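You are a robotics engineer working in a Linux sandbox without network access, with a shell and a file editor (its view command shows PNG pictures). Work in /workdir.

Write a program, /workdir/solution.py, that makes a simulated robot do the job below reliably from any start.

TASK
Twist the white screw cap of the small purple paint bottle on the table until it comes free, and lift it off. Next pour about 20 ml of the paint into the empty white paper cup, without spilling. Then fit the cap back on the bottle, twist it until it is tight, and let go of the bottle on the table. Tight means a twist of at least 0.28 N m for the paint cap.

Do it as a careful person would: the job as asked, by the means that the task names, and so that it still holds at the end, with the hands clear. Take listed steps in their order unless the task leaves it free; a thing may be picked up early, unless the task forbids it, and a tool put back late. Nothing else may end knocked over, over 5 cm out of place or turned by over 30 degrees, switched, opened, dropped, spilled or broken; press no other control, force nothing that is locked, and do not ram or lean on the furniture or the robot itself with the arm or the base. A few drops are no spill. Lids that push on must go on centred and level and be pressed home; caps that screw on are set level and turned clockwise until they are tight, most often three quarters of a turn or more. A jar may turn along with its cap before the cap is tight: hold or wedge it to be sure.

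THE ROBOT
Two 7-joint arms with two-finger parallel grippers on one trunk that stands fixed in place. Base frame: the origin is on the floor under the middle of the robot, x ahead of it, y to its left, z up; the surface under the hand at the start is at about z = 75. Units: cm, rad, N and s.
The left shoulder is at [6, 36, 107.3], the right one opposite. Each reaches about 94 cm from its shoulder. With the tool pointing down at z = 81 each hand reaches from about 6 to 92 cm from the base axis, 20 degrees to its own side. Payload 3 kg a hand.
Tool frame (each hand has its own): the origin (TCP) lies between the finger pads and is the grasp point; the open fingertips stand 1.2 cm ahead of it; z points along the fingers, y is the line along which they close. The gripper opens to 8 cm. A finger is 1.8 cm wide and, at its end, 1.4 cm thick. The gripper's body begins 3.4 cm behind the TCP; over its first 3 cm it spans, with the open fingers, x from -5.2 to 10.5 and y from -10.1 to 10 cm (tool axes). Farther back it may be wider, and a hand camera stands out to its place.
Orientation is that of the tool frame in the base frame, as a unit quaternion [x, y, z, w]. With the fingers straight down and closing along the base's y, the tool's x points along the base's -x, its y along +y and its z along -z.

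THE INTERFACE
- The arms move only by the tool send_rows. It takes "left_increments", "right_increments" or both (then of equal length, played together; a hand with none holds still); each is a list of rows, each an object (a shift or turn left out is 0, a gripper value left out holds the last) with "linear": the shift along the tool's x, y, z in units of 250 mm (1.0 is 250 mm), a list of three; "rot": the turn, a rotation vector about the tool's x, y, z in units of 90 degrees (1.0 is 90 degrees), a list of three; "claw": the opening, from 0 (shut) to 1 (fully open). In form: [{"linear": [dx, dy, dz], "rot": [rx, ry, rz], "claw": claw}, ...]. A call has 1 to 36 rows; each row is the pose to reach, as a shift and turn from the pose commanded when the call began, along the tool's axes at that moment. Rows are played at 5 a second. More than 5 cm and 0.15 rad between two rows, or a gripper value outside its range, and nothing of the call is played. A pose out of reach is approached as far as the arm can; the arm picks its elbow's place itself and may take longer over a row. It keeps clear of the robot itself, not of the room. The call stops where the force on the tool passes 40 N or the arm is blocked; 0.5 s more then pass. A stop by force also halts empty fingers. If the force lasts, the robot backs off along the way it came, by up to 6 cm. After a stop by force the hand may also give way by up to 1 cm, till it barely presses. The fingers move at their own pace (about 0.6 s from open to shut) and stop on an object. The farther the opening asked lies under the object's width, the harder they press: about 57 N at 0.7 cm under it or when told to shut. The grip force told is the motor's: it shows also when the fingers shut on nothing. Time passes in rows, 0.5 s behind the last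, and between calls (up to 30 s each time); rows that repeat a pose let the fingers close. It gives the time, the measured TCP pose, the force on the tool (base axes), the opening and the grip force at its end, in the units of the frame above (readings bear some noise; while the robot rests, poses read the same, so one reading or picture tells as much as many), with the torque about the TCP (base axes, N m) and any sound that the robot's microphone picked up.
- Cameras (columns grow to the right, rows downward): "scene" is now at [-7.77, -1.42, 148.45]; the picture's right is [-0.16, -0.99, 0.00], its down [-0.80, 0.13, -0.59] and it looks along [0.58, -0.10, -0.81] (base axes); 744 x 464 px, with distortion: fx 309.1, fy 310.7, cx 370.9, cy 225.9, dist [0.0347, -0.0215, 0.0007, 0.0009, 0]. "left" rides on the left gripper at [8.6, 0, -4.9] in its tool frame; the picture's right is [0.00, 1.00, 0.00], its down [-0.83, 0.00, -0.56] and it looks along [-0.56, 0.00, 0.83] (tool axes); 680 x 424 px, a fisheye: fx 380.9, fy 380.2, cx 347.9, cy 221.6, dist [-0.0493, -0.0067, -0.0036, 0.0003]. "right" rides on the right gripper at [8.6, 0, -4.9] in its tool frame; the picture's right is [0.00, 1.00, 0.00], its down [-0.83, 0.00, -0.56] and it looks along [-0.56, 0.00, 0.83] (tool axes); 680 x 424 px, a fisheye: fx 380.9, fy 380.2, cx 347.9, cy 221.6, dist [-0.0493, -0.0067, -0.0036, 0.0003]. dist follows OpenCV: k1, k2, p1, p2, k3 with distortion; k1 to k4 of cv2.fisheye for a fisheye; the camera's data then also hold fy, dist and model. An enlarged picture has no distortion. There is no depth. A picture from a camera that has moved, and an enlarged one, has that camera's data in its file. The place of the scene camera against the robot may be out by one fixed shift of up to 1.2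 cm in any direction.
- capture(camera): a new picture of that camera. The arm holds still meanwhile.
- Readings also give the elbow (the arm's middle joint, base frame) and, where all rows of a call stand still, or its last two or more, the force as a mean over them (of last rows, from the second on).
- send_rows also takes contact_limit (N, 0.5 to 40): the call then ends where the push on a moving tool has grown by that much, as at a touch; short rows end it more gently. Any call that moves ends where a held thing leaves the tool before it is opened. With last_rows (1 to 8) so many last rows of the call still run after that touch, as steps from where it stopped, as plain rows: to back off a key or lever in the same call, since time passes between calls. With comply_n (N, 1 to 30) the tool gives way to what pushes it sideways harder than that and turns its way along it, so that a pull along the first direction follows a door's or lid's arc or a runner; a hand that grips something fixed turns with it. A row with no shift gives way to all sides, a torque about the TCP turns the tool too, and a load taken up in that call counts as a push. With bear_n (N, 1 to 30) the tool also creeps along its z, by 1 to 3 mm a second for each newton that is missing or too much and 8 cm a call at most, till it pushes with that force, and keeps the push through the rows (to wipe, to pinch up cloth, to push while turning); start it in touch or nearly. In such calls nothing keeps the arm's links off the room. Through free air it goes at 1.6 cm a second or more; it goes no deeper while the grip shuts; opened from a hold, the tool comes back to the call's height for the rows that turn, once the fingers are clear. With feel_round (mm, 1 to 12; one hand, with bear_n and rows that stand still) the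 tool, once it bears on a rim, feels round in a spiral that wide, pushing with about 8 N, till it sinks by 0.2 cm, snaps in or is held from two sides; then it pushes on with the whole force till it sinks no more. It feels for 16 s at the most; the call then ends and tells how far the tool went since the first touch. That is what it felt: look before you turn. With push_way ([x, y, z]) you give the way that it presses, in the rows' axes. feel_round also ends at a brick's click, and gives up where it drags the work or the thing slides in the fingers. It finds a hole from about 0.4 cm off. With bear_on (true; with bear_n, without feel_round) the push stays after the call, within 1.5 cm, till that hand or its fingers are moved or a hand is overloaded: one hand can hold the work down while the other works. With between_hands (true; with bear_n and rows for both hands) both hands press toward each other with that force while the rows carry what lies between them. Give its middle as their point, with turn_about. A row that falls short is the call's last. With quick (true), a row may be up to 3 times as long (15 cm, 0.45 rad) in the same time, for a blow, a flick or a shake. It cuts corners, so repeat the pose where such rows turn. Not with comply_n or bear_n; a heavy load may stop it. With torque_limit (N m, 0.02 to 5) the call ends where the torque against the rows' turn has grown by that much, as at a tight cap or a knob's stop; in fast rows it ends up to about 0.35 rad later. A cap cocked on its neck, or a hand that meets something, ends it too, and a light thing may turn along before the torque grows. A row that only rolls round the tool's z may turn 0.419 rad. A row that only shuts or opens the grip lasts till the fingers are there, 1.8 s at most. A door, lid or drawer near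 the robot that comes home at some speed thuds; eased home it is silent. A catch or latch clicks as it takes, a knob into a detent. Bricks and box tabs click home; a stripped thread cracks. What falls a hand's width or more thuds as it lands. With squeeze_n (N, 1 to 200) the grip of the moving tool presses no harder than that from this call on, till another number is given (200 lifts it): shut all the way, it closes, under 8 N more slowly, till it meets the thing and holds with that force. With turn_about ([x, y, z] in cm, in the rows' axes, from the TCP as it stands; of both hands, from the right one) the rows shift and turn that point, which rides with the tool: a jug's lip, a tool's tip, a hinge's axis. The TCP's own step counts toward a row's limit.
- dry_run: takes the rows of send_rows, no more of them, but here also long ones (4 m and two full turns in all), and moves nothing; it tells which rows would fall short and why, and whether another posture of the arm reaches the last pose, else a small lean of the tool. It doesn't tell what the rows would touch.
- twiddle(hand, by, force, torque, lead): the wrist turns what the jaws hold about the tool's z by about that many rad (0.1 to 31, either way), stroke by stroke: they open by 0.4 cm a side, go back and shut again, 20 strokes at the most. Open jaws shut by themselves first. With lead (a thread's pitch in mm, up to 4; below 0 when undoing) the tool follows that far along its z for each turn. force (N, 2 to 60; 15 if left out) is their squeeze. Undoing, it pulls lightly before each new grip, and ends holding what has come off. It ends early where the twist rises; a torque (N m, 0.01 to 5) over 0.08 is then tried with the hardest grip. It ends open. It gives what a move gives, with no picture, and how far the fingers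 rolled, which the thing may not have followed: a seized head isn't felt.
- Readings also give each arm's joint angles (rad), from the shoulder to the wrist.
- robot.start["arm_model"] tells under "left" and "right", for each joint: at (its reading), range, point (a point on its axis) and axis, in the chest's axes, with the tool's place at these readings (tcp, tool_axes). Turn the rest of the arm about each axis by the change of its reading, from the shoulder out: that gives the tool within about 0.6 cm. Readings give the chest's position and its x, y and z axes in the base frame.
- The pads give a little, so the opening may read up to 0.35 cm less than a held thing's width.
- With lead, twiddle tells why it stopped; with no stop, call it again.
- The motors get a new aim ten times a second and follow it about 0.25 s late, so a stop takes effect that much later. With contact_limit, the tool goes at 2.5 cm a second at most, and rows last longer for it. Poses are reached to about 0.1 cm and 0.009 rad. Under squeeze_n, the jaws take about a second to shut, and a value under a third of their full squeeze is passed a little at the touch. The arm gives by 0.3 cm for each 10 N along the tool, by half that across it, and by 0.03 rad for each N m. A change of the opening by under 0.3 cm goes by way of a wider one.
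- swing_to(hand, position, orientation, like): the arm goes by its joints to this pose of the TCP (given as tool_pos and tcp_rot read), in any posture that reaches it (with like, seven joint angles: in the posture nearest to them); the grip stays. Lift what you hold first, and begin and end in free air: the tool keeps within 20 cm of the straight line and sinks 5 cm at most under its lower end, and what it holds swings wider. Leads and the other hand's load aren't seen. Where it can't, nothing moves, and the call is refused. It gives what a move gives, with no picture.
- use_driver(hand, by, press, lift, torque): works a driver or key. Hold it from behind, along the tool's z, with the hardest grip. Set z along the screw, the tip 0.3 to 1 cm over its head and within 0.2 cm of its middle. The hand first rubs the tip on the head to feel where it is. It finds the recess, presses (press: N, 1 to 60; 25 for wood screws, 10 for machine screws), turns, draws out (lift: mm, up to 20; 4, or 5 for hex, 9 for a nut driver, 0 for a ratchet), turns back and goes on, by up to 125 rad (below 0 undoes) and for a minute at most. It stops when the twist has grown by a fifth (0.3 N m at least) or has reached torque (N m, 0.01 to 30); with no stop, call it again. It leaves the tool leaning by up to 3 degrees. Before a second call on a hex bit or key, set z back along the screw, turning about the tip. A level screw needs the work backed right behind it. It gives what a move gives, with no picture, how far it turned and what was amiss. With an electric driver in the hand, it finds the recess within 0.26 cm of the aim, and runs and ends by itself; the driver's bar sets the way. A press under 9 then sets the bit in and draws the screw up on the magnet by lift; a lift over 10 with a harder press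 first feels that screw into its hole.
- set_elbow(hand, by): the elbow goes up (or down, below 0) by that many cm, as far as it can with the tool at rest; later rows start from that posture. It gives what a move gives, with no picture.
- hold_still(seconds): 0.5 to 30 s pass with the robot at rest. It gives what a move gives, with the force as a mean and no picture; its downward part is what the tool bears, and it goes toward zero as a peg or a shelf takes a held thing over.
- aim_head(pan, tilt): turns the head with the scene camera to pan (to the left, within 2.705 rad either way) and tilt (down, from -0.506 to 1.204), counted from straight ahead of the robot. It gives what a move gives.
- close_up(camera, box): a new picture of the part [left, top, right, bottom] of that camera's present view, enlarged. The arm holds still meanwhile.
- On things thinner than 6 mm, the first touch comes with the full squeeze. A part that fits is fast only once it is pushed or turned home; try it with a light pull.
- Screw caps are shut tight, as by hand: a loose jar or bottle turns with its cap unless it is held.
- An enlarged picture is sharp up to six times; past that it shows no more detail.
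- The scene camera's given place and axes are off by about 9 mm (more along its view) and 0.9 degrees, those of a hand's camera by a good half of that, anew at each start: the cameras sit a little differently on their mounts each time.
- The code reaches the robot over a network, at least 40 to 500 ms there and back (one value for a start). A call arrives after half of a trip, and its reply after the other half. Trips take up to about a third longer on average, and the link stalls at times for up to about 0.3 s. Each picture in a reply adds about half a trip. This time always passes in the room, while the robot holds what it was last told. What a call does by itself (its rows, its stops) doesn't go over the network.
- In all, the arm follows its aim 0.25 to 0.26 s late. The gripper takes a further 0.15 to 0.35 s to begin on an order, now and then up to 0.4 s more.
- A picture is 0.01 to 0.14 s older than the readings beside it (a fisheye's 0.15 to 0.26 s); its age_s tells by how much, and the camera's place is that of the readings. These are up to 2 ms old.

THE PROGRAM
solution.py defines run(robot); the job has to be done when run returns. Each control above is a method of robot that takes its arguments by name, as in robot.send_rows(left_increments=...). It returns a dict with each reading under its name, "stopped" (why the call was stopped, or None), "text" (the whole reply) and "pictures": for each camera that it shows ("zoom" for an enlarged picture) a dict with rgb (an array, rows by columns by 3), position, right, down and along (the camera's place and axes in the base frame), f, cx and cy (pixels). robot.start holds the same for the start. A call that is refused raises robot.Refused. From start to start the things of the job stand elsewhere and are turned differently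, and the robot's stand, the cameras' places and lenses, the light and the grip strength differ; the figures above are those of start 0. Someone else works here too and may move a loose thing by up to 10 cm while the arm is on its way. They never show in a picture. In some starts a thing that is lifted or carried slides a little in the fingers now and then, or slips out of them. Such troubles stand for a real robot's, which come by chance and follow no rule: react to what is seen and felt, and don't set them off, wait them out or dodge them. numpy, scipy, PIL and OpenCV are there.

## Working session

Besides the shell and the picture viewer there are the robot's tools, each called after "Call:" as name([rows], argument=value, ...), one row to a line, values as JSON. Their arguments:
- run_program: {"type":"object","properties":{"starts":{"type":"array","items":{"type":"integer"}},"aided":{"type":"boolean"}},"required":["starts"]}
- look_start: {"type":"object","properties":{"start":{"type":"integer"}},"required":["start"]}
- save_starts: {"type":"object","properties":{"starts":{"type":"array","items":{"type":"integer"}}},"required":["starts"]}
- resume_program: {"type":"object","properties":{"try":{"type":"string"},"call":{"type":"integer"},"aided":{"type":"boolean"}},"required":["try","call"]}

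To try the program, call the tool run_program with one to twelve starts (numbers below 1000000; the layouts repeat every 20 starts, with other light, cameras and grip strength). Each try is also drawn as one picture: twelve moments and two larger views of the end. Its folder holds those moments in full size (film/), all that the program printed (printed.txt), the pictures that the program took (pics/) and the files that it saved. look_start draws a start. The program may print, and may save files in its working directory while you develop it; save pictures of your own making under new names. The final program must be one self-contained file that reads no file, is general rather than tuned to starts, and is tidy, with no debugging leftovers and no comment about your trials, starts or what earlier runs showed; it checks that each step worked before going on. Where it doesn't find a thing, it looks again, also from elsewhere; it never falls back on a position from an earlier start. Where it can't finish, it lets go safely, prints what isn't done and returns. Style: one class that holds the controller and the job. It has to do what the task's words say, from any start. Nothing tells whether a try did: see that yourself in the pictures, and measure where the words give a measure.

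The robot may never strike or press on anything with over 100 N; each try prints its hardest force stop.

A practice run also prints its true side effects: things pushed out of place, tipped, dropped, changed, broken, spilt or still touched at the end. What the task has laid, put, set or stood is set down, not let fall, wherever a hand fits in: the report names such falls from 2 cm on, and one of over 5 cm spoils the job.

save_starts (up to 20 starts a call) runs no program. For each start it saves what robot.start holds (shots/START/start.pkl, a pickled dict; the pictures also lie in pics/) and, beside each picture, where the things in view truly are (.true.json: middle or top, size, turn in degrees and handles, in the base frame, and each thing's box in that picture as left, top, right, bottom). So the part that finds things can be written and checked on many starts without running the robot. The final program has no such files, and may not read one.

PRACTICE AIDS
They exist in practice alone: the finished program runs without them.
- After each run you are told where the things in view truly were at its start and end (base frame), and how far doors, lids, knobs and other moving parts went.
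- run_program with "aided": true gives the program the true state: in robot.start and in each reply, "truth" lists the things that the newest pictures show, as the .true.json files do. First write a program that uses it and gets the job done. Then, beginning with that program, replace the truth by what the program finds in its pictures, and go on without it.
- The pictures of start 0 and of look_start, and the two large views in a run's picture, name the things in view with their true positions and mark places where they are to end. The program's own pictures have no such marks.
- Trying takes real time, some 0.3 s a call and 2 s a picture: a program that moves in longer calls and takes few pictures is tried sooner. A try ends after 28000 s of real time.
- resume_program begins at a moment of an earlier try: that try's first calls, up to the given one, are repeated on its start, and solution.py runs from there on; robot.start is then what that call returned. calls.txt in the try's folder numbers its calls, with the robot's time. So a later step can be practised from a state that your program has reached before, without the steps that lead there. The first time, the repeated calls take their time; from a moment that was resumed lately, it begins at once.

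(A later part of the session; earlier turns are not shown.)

View /workdir/dev/m0.png

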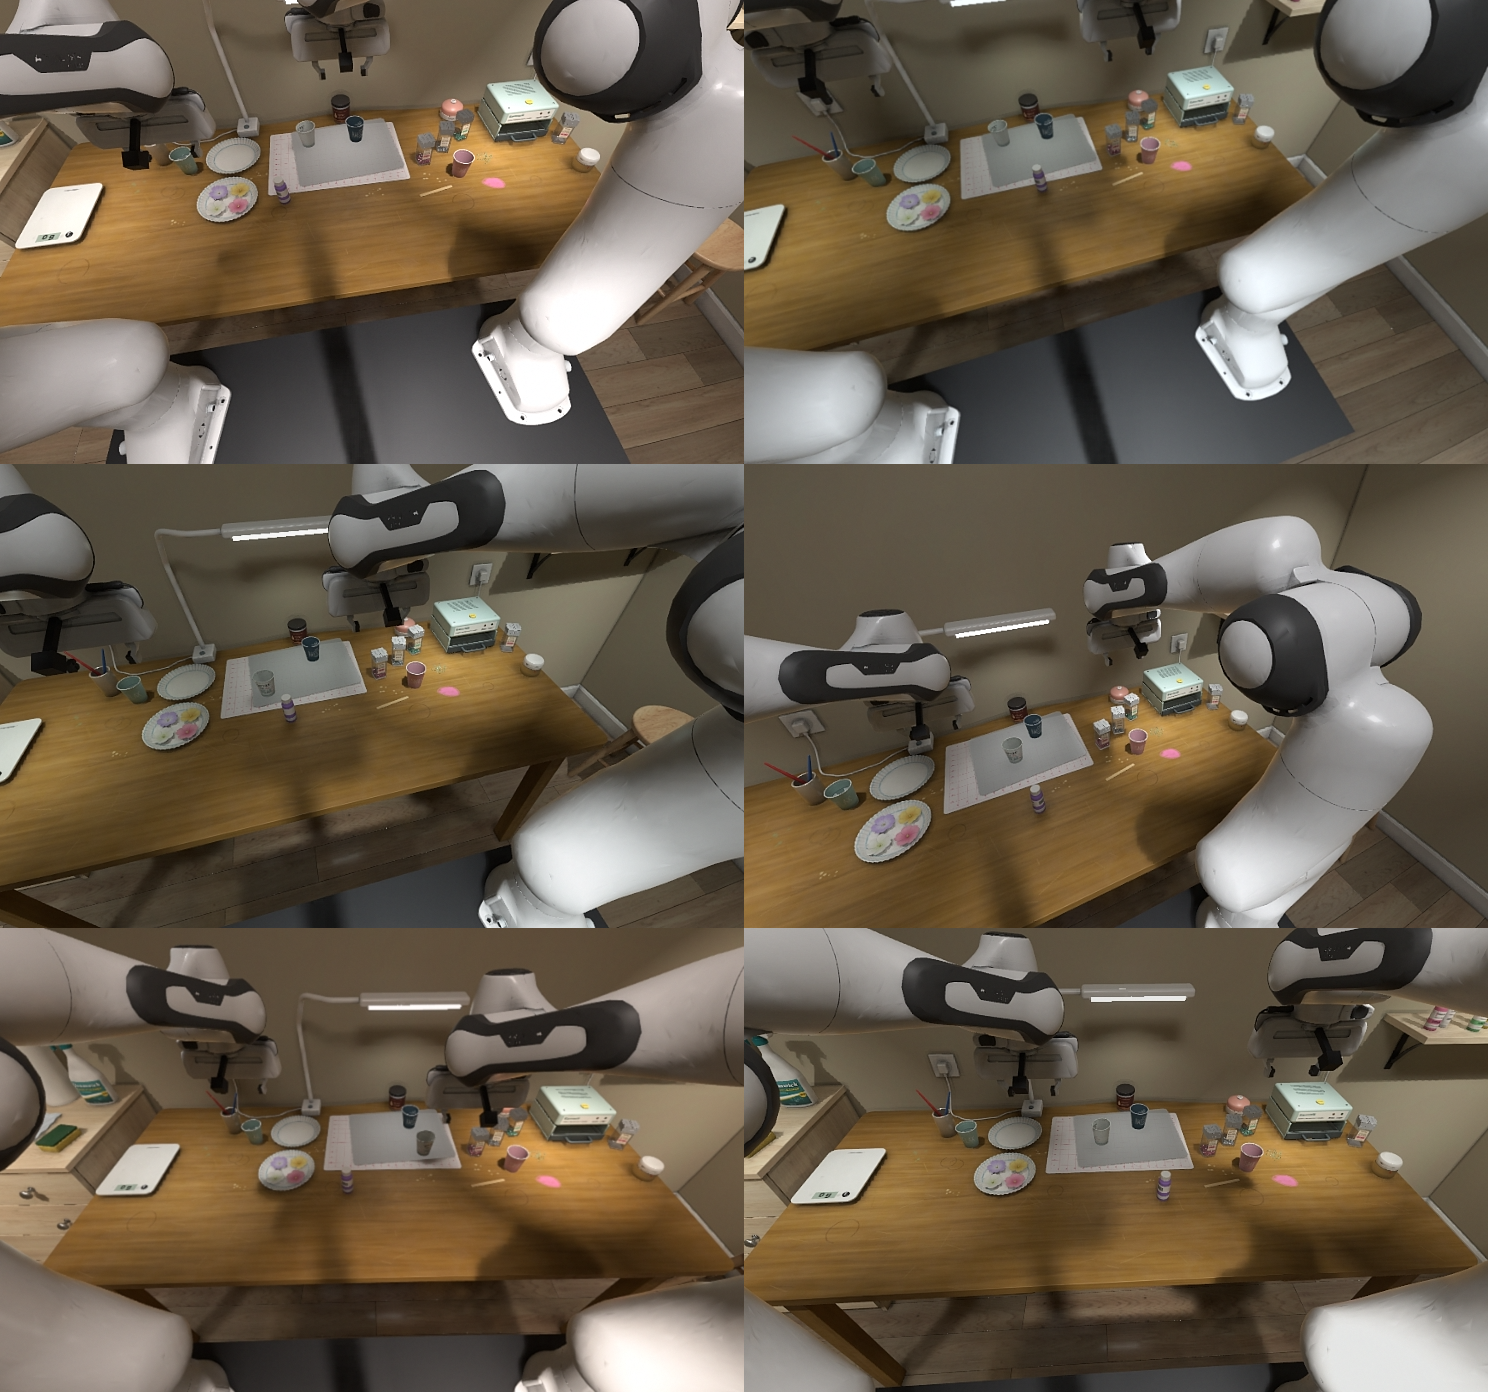

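View /workdir/dev/m1.png

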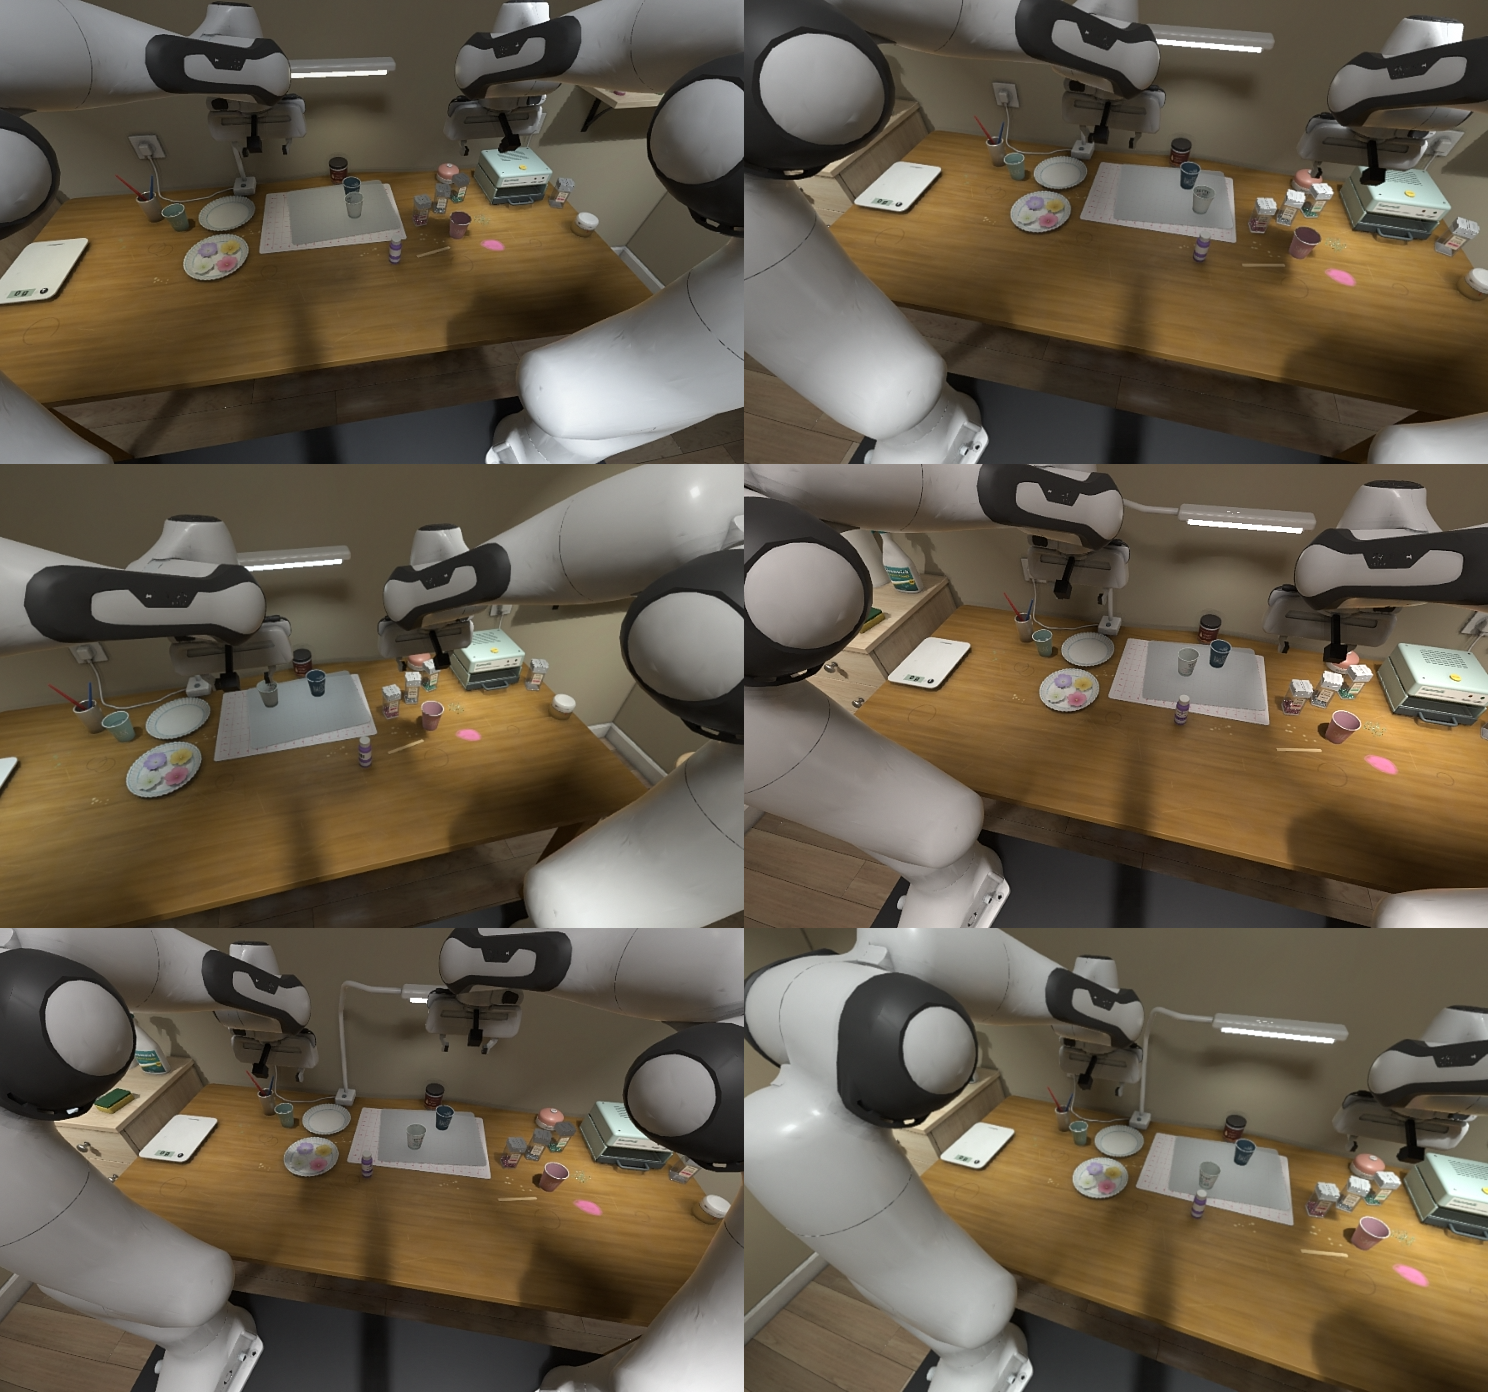

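View /workdir/dev/m2.png

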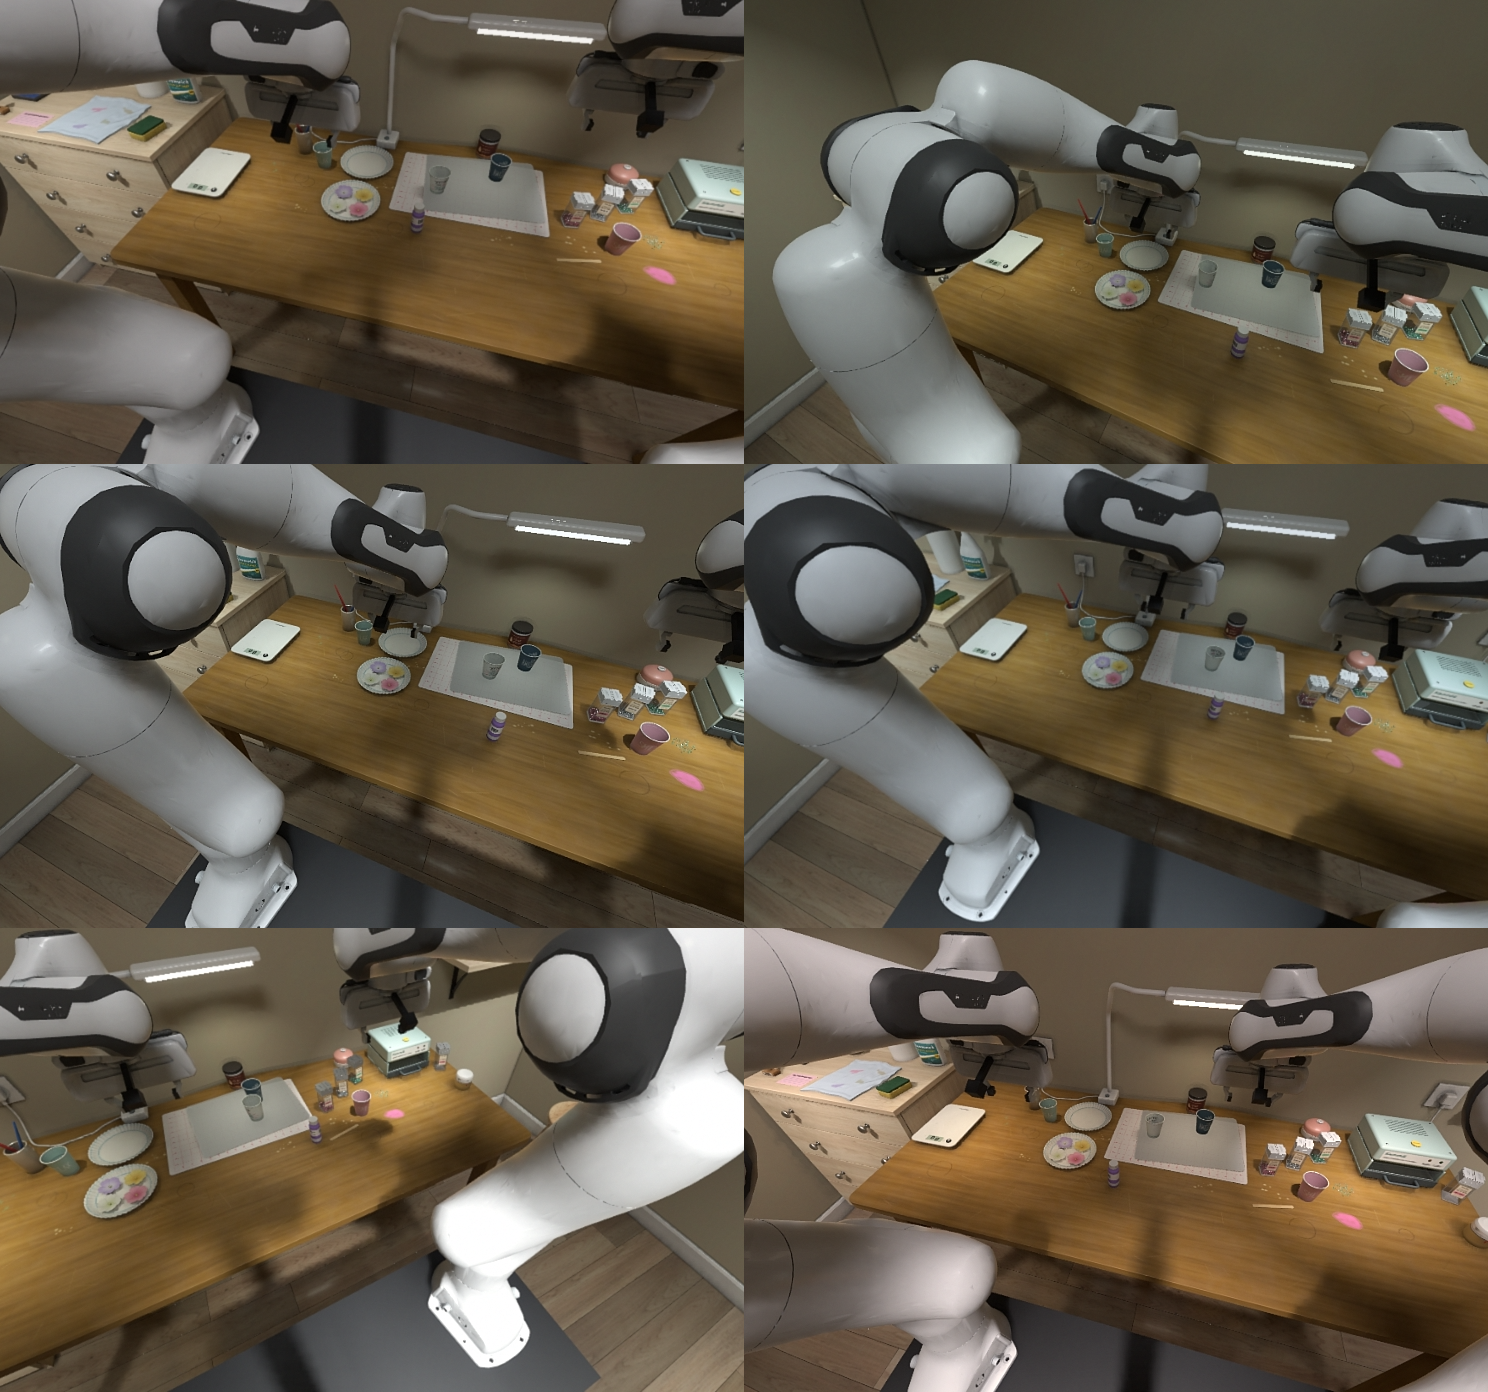

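```bash
cd /workdir && cat > dev/base.py <<'E'
import numpy as np, pickle, json
from scipy.spatial.transform import Rotation as Rot, Slerp
np.set_printoptions(precision=3, suppress=True, linewidth=160)
DOWN = np.array([[-1.,0,0],[0,1,0],[0,0,-1]])
def rz(a): return Rot.from_rotvec([0,0,a]).as_matrix()
def rv(v): return Rot.from_rotvec(v).as_matrix()
def unit(v): v=np.asarray(v,float); return v/np.linalg.norm(v)
def frame(z,x):
    z=unit(z); x=np.asarray(x,float); x=unit(x-z*(x@z)); return np.column_stack([x,np.cross(z,x),z])
class Base:
    def __init__(s, robot):
        s.robot=robot; s.st=dict(robot.start); s.log=[]; s.n=0
    def call(s,name,**kw):
        r=getattr(s.robot,name)(**kw); s.n+=1
        s.st.update(r); s.last=r
        return r
    def pose(s,h):
        return np.array(s.st[h+'_tool_pos'],float), Rot.from_quat(s.st[h+'_tcp_rot']).as_matrix()
    def rows(s,h,poses,claw=None):
        p0,R0=s.pose(h); out=[]
        for p,R in poses:
            r={'linear':(R0.T@(p-p0)/25).tolist(),'rot':(Rot.from_matrix(R0.T@R).as_rotvec()/(np.pi/2)).tolist()}
            if claw is not None: r['claw']=claw
            out.append(r)
        return out
    def line(s,h,p,R=None,step=3.,turn=.12,n=None):
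        p0,R0=s.pose(h); p=np.asarray(p,float)
        if R is None: R=R0
        w=Rot.from_matrix(R0.T@R).as_rotvec()
        n=n or max(1,int(np.ceil(max(np.linalg.norm(p-p0)/step,np.linalg.norm(w)/turn))))
        return [(p0+(p-p0)*k/n,R0@rv(w*k/n)) for k in range(1,n+1)]
    def move(s,h,p,R=None,claw=None,step=3.,turn=.12,**kw):
        r=s.call('send_rows',**{h+'_increments':s.rows(h,s.line(h,p,R,step,turn),claw)},**kw)
        print('move',s.n,h,np.round(p,2),'->',r[h+'_tool_pos'],r['stopped'],'t',r['clock'],'q',r[h+'_joint angles'],'F',r[h+'_contact_force'])
        return r
    def grip(s,h,claw,n=1,**kw):
        r=s.call('send_rows',**{h+'_increments':[{'claw':claw}]*n},**kw)
        print('grip',s.n,h,claw,r[h+'_width'],r[h+'_grip_force'],r['stopped'],'F',r['left_contact_force'],r['right_contact_force'])
        return r
    def truth(s,name):
        return [t for t in s.st.get('truth',[]) if t['name']==name]
E
cat > dev/e1.py <<'E'
def run(robot):
    s=Base(robot)
    T=robot.start['truth']; print(type(T), json.dumps(T)[:1500])
    if isinstance(T,dict): T=T['things']
    b=np.array([t for t in T if t['name']=='paint bottle'][0]['centre'])
    r=s.call('hold_still',seconds=2); print(r['text']); print([k for k in r])
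    for t in (2,2,10,10,10,30,30,30):
        r=s.call('hold_still',seconds=t); print(t,r['left_contact_force'],r['right_contact_force'],r['left_ft_torque'])
    r=s.call('aim_head',pan=0.,tilt=0.75); print(r['text'],list(r['pictures']))
    r=s.move('left',[45,45,105]); print(r['text'],list(r['pictures']))
    r=s.move('right',[b[0],b[1],97])
    r=s.move('right',[b[0],b[1],89])
    r=s.call('close_up',camera='right',box=[248,120,448,320]); print(r['text'],{k:{a:b for a,b in v.items() if a!='rgb'} for k,v in r['pictures'].items()})
    r=s.call('close_up',camera='scene',box=[250,150,450,300]); print(r['text'],r['pictures']['zoom']['rgb'].shape)
    r=s.move('right',[45,0,100],rz(np.pi/2)@DOWN)
    r=s.call('close_up',camera='scene',box=[270,130,470,280])
    print(robot.dry_run(right_increments=[{'linear':[0,0,-4]}]))
E
cat dev/base.py dev/e1.py > solution.py
```

```text
(no output)
```

Call:
run_program(starts=[0], aided=true)

```text
start 0: the program ran to its end; ended at 142 s after 18 calls; force stops 0; side effects: none; picture: runs/002_start0/film.png
truly, at the start (base frame, cm): paint bottle middle [57.4, 15.2, 79.4], turned 109.0 degrees; paper cup middle [82.5, 6.8, 78.8], turned 58.0 degrees; lamp head middle [81.0, -7.5, 120.6], turned to 0.0 degrees (shut -40.0, open 40.0); paint cap middle [57.4, 15.2, 83.4], turned 109.0 degrees; fabric blossom middle [56.8, 28.8, 75.6], turned -65.0 degrees; fabric blossom middle [56.9, 35.4, 75.6], turned -90.0 degrees; paper plate middle [60.0, 32.2, 75.8], turned -90.0 degrees; sifting flap middle [67.3, -30.0, 84.7], turned to -0.0 degrees (shut 0.0, open 100.0); fabric blossom middle [63.3, 28.9, 75.6], turned -15.0 degrees; fabric blossom middle [63.2, 35.3, 75.6], turned -40.0 degrees; pouring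 flap middle [67.7, -32.5, 84.7], turned to -0.0 degrees (shut 0.0, open 100.0); craft mat middle [75.1, -2.4, 75.1], turned -90.0 degrees; paper cup middle [82.6, -10.2, 78.8], turned -90.0 degrees; frosted plastic sheet middle [77.5, -5.7, 75.2], turned -85.0 degrees; glitter shaker middle [67.5, -31.2, 79.7], turned -82.0 degrees; sifting flap middle [72.7, -38.3, 84.7], turned to -0.0 degrees (shut 0.0, open 100.0)
truly, at the end (base frame, cm): paint bottle middle [57.4, 15.2, 79.4], turned 109.0 degrees; paper cup middle [82.5, 6.8, 78.8], turned 58.0 degrees; paint cap middle [57.4, 15.2, 83.4], turned 109.0 degrees; fabric blossom middle [56.9, 35.4, 75.6], turned -90.0 degrees; paper plate middle [60.0, 32.2, 75.8], turned -90.0 degrees; fabric blossom middle [56.8, 28.8, 75.6], turned -65.0 degrees; fabric blossom middle [63.2, 35.3, 75.6], turned -40.0 degrees; fabric blossom middle [63.3, 28.9, 75.6], turned -15.0 degrees; craft mat middle [75.1, -2.4, 75.1], turned -90.0 degrees; sifting flap middle [67.3, -30.0, 84.7], turned to -0.0 degrees (shut 0.0, open 100.0); paper cup middle [75.5, 46.0, 78.6], turned -90.0 degrees; kitchen scale tare button middle [52.9, 73.7, 76.9], slid to -0.0 (shut 0.0, open 0.2); craft stick middle [53.5, -32.0, 75.1], turned -78.0 degrees; frosted plastic sheet middle [77.5, -5.7, 75.2], turned -85.0 degrees; pouring flap middle [67.7, -32.5, 84.7], turned to -0.0 degrees (shut 0.0, open 100.0); lamp head middle [81.0, -7.5, 120.6], turned to 0.0 degrees (shut -40.0, open 40.0)
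truly, parts that move: lamp head turns from -40 (shut) to 40 (open) degrees: 0 at the start, 0 to 0 on the way, 0 at the end; sifting flap turns from 0 (shut) to 100 (open) degrees: -0 at the start, -0 to -0 on the way, -0 at the end; pouring flap turns from 0 (shut) to 100 (open) degrees: -0 at the start, -0 to -0 on the way, -0 at the end; sifting flap turns from 0 (shut) to 100 (open) degrees: -0 at the start, -0 to -0 on the way, -0 at the end; sifting flap turns from 0 (shut) to 100 (open) degrees: -0 at the start, -0 to -0 on the way, -0 at the end; kitchen scale tare button slides from 0 (shut) to 2 (open) mm: -0 at the start, -0 to -0 on the way, -0 at the end; lamp button slides from 0 (shut) to 3 (open) mm: -0 at the start, -0 to -0 on the way, -0 at the end
; no clear posture reaches the last pose from here)', 'truth': [{'name': 'paint bottle', 'centre': [57.4, 15.2, 79.4], 'size': [3.4, 3.4, 8.8], 'yaw': 109.0, 'tilt': 0, 'foot_top_z': [75.0, 83.8]}, {'name': 'paper cup', 'centre': [82.5, 6.8, 78.8], 'size': [6.1, 6.1, 7.1], 'yaw': 58.0, 'tilt': 0, 'foot_top_z': [75.3, 82.4]}, {'name': 'paint cap', 'centre': [57.4, 15.2, 83.4], 'size': [2.7, 2.7, 1.5], 'yaw': 109.0, 'tilt': 0, 'foot_top_z': [82.6, 84.1]}, {'name': 'fabric blossom', 'centre': [56.9, 35.4, 75.6], 'size': [5.6, 5.8, 1.1], 'yaw': -90.0, 'tilt': 0, 'foot_top_z': [75.1, 76.2]}, {'name': 'paper plate', 'centre': [60.0, 32.2, 75.8], 'size': [17.6, 17.2, 1.6], 'yaw': -90.0, 'tilt': 0, 'foot_top_z': [75.0, 76.6]}, {'name': 'fabric blossom', 'centre': [56.8, 28.8, 75.6], 'size': [5.7, 5.8, 1.1], 'yaw': -65.0, 'tilt': 0, 'foot_top_z': [75.1, 76.2]}, {'name': 'fabric blossom', 'centre': [63.2, 35.3, 75.6], 'size': [5.6, 5.8, 1.1], 'yaw': -40.0, 'tilt': 0, 'foot_top_z': [75.1, 76.2]}, {'name': 'fabric blossom',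 'centre': [63.3, 28.9, 75.6], 'size': [5.4, 5.8, 1.1], 'yaw': -15.0, 'tilt': 0, 'foot_top_z': [75.1, 76.2]}, {'name': 'craft mat', 'centre': [75.1, -2.4, 75.1], 'size': [45.7, 30.2, 0.2], 'yaw': -90.0, 'tilt': 0, 'foot_top_z': [75.0, 75.2]}, {'name': 'sifting flap', 'centre': [67.3, -30.0, 84.7], 'handles': [[67.2, -28.9, 84.7]], 'moves': 'turns', 'axis': [0.99, 0.14, 0.0], 'pivot': [67.5, -30.9, 84.8], 'now': -0.0, 'shut_open': [0.0, 100.0]}, {'name': 'paper cup', 'centre': [75.5, 46.0, 78.6], 'size': [6.1, 6.1, 7.1], 'yaw': -90.0, 'tilt': 0, 'foot_top_z': [75.0, 82.1]}, {'name': 'kitchen scale tare button', 'centre': [52.9, 73.7, 76.9], 'handles': [[52.9, 73.7, 77.1]], 'moves': 'slides', 'axis': [0.0, 0.0, -1.0], 'now': -0.0, 'shut_open': [0.0, 0.2]}, {'name': 'craft stick', 'centre': [53.5, -32.0, 75.1], 'size': [11.4, 1.0, 0.2], 'yaw': -78.0, 'tilt': 0, 'foot_top_z': [75.0, 75.2]}, {'name': 'frosted plastic sheet', 'centre': [77.5, -5.7, 75.2], 'size': [35.4, 27.9, 0.1], 'yaw': -85.0, 'tilt': 0, 'foot_top_z': [75.2, 75.3]}, {'name': 'pouring flap', 'centre': [67.7, -32.5, 84.7], 'handles': [[67.8, -33.5, 84.7]], 'moves': 'turns', 'axis': [-0.99, -0.14, 0.0], 'pivot': [67.5, -31.5, 84.8], 'now': -0.0, 'shut_open': [0.0, 100.0]}, {'name': 'lamp head', 'centre': [81.0, -7.5, 120.6], 'handles': [[78.2, -17.5, 120.6]], 'moves': 'turns', 'axis': [0.0, -1.0, 0.0], 'pivot': [81.0, -7.5, 120.6], 'now': 0.0, 'shut_open': [-40.0, 40.0]}], 'pictures': {}}
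```

```bash
cd /workdir && ls runs/002_start0 runs/002_start0/pics && cut -c1-700 runs/002_start0/printed.txt | grep -v -E '^(left_|right_|chest|head)' ; sed -n 2,24p runs/002_start0/printed.txt | cut -c1-200; cat runs/002_start0/calls.txt | cut -c1-150
```

```text
runs/002_start0:
calls.txt
film
film.png
pics
printed.txt
solution.py

runs/002_start0/pics:
000_left.json
000_left.png
000_right.json
000_right.png
000_scene.json
000_scene.png
021_zoom.json
021_zoom.png
022_zoom.json
022_zoom.png
025_zoom.json
025_zoom.png
<class 'list'> [{"name": "paint bottle", "centre": [57.4, 15.2, 79.4], "size": [3.4, 3.4, 8.8], "yaw": 109.0, "tilt": 0, "foot_top_z": [75.0, 83.8]}, {"name": "paper cup", "centre": [82.5, 6.8, 78.8], "size": [6.1, 6.1, 7.1], "yaw": 58.0, "tilt": 0, "foot_top_z": [75.3, 82.4]}, {"name": "lamp head", "centre": [81.0, -7.5, 120.6], "handles": [[78.2, -17.5, 120.6]], "moves": "turns", "axis": [0.0, -1.0, 0.0], "pivot": [81.0, -7.5, 120.6], "now": 0.0, "shut_open": [-40.0, 40.0]}, {"name": "paint cap", "centre": [57.4, 15.2, 83.4], "size": [2.7, 2.7, 1.5], "yaw": 109.0, "tilt": 0, "foot_top_z": [82.6, 84.1]}, {"name": "fabric blossom", "centre": [56.8, 28.8, 75.6], "size": [5.7, 5.8, 1.1], "yaw"
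clock: 2.6
['stopped', 'text', 'clock', 'left_tool_pos', 'left_tcp_rot', 'left_contact_force', 'left_mean force', 'left_ft_torque', 'left_width', 'left_grip_force', 'left_joint angles', 'left_elbow', 'right_tool_pos', 'right_tcp_rot', 'right_contact_force', 'right_mean force', 'right_ft_torque', 'right_width', 'right_grip_force', 'right_joint angles', 'right_elbow', 'chest position', 'chest axes', 'head pan, tilt', 'truth', 'pictures']
2 [-0.3, -0.2, 0.0] [0.3, -0.7, -0.6] [0.01, -0.01, -0.02]
2 [1.2, 0.1, -1.1] [0.2, -0.5, -0.3] [-0.03, 0.02, 0.0]
10 [0.2, -0.5, -0.1] [0.3, -0.1, -0.6] [-0.02, 0.03, 0.01]
10 [0.7, 0.8, -0.2] [0.1, -0.2, -0.2] [0.02, -0.01, -0.01]
10 [-0.4, -0.3, 0.0] [0.0, -0.2, -0.5] [-0.02, -0.02, 0.02]
30 [-0.2, -0.1, 0.0] [-0.1, 0.5, 0.3] [-0.01, -0.01, 0.04]
30 [0.8, 0.0, 0.5] [-0.5, 0.3, 0.6] [0.04, 0.01, -0.02]
30 [0.8, 0.8, -0.3] [-0.4, -1.1, -0.4] [0.01, 0.01, -0.01]
clock: 132.4
move 11 left [ 45  45 105] -> [44.67, 45.05, 105.04] None t 134.2 q [-0.072, -0.442, -0.152, 2.574, -0.073, 1.007, -0.171] F [0.5, -0.1, 0.8]
clock: 134.2
left joints allow a turn about the tool's z of: [4.189, -3.142]
move 12 right [57.4 15.2 97. ] -> [57.49, 15.2, 96.96] None t 136.5 q [0.667, 0.661, 0.157, 1.374, -0.108, 1.117, 0.84] F [0.3, 0.5, 0.3]
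move 13 right [57.4 15.2 89. ] -> [57.43, 15.43, 89.16] None t 137.7 q [0.674, 0.756, 0.147, 1.421, -0.12, 0.972, 0.85] F [-0.2, -0.2, 1.2]
3.21 times; it has an f, cx and cy of its own {'zoom': {'position': array([48.74, 15.44, 93.96]), 'right': array([-0.001,  1.   ,  0.   ]), 'down': array([0.827, 0.001, 0.562]), 'along': array([ 0.562,  0.001, -0.827]), 'f': 1222.5, 'cx': 339.6, 'cy': 345.6, 'age_s': 0.235}}
3.10 times; it has an f, cx and cy of its own (462, 744, 3)
move 16 right [ 45   0 100] -> [44.88, -0.2, 99.71] None t 141.3 q [0.323, 0.031, 0.422, 2.238, -0.014, 0.869, -0.819] F [0.0, 0.1, -0.5]
{'stopped': None, 'text': 'right hand would fall short: row 1 (row 1: the arm is stretched; short by 56.3 cm and 0.0 rad; no clear posture reaches the last pose from here)', 'right hand would fall short': 'row 1 (row 1: the arm is stretched; short by 56.3 cm and 0.0 rad; no clear posture reaches the last pose from here)', 'truth': [{'name': 'paint bottle', 'centre': [57.4, 15.2, 79.4], 'size': [3.4, 3.4, 8.8], 'yaw': 109.0, 'tilt': 0, 'foot_top_z': [75.0, 83.8]}, {'name': 'paper cup', 'centre': [82.5, 6.8, 78.8], 'size': [6.1, 6.1, 7.1], 'yaw': 58.0, 'tilt': 0, 'foot_top_z': [75.3, 82.4]}, {'name': 'paint cap', 'centre': [57.4, 15.2, 83.4], 'size': [2.7, 2.7, 1.5], 'yaw': 109.0, 'tilt': 0, '
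clock: 2.6
left_tool_pos: [43.52, 29.65, 107.86]
left_tcp_rot: [0.0, 1.0, 0.0, 0.0]
left_contact_force: [-0.2, 0.2, 0.0]
left_mean force: [0.05, 0.13, -0.04]
left_ft_torque: [-0.03, 0.0, 0.03]
left_width: 7.99
left_grip_force: 0.0
left_joint angles: [0.079, -0.525, 0.082, 2.569, 0.045, 1.096, 0.129]
left_elbow: [-2.83, 36.23, 138.71]
right_tool_pos: [59.78, -5.85, 112.15]
right_tcp_rot: [0.0, 1.0, 0.0, 0.0]
right_contact_force: [-0.4, 0.8, 0.4]
right_mean force: [-0.17, -0.06, 0.0]
right_ft_torque: [-0.04, 0.01, -0.02]
right_width: 7.99
right_grip_force: 0.0
right_joint angles: [0.431, 0.182, 0.087, 1.705, -0.016, 1.257, 0.522]
right_elbow: [18.21, -29.55, 136.69]
chest position: [-0.01, -0.0, 107.31]
chest axes: [[1.0, 0.0, 0.0], [0.0, 1.0, 0.0], [0.0, 0.0, 1.0]]
head pan, tilt: [-0.164, 0.946]
['stopped', 'text', 'clock', 'left_tool_pos', 'left_tcp_rot', 'left_contact_force', 'left_mean force', 'left_ft_torque', 'left_width', 'left_grip_force', 'left_joint angles', 'left_elbow', 'right_tool
1 2.6 s hold_still
2 5.2 s hold_still
3 7.7 s hold_still
4 18.3 s hold_still
5 28.9 s hold_still
6 39.5 s hold_still
7 70.0 s hold_still
8 100.6 s hold_still
9 131.2 s hold_still
10 132.4 s aim_head
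11 134.2 s send_rows
12 136.5 s send_rows
13 137.7 s send_rows
14 137.8 s close_up
15 137.9 s close_up
16 141.3 s send_rows
17 141.4 s close_up
18 141.5 s dry_run
```

```bash
cd /workdir && cat > dev/mont.py <<'E'
import sys
from PIL import Image
out=sys.argv[1]; cols=int(sys.argv[2]); sc=float(sys.argv[3]); fs=sys.argv[4:]
ims=[Image.open(f).convert('RGB') for f in fs]
ims=[i.resize((int(i.width*sc),int(i.height*sc)),Image.LANCZOS) for i in ims]
w=max(i.width for i in ims); h=max(i.height for i in ims)
M=Image.new('RGB',(w*cols,h*((len(ims)+cols-1)//cols)))
for k,i in enumerate(ims): M.paste(i,(w*(k%cols),h*(k//cols)))
M.save(out)
E
python3 dev/mont.py dev/v.png 2 1 runs/002_start0/pics/02*_zoom.png
```

```text
(no output)
```

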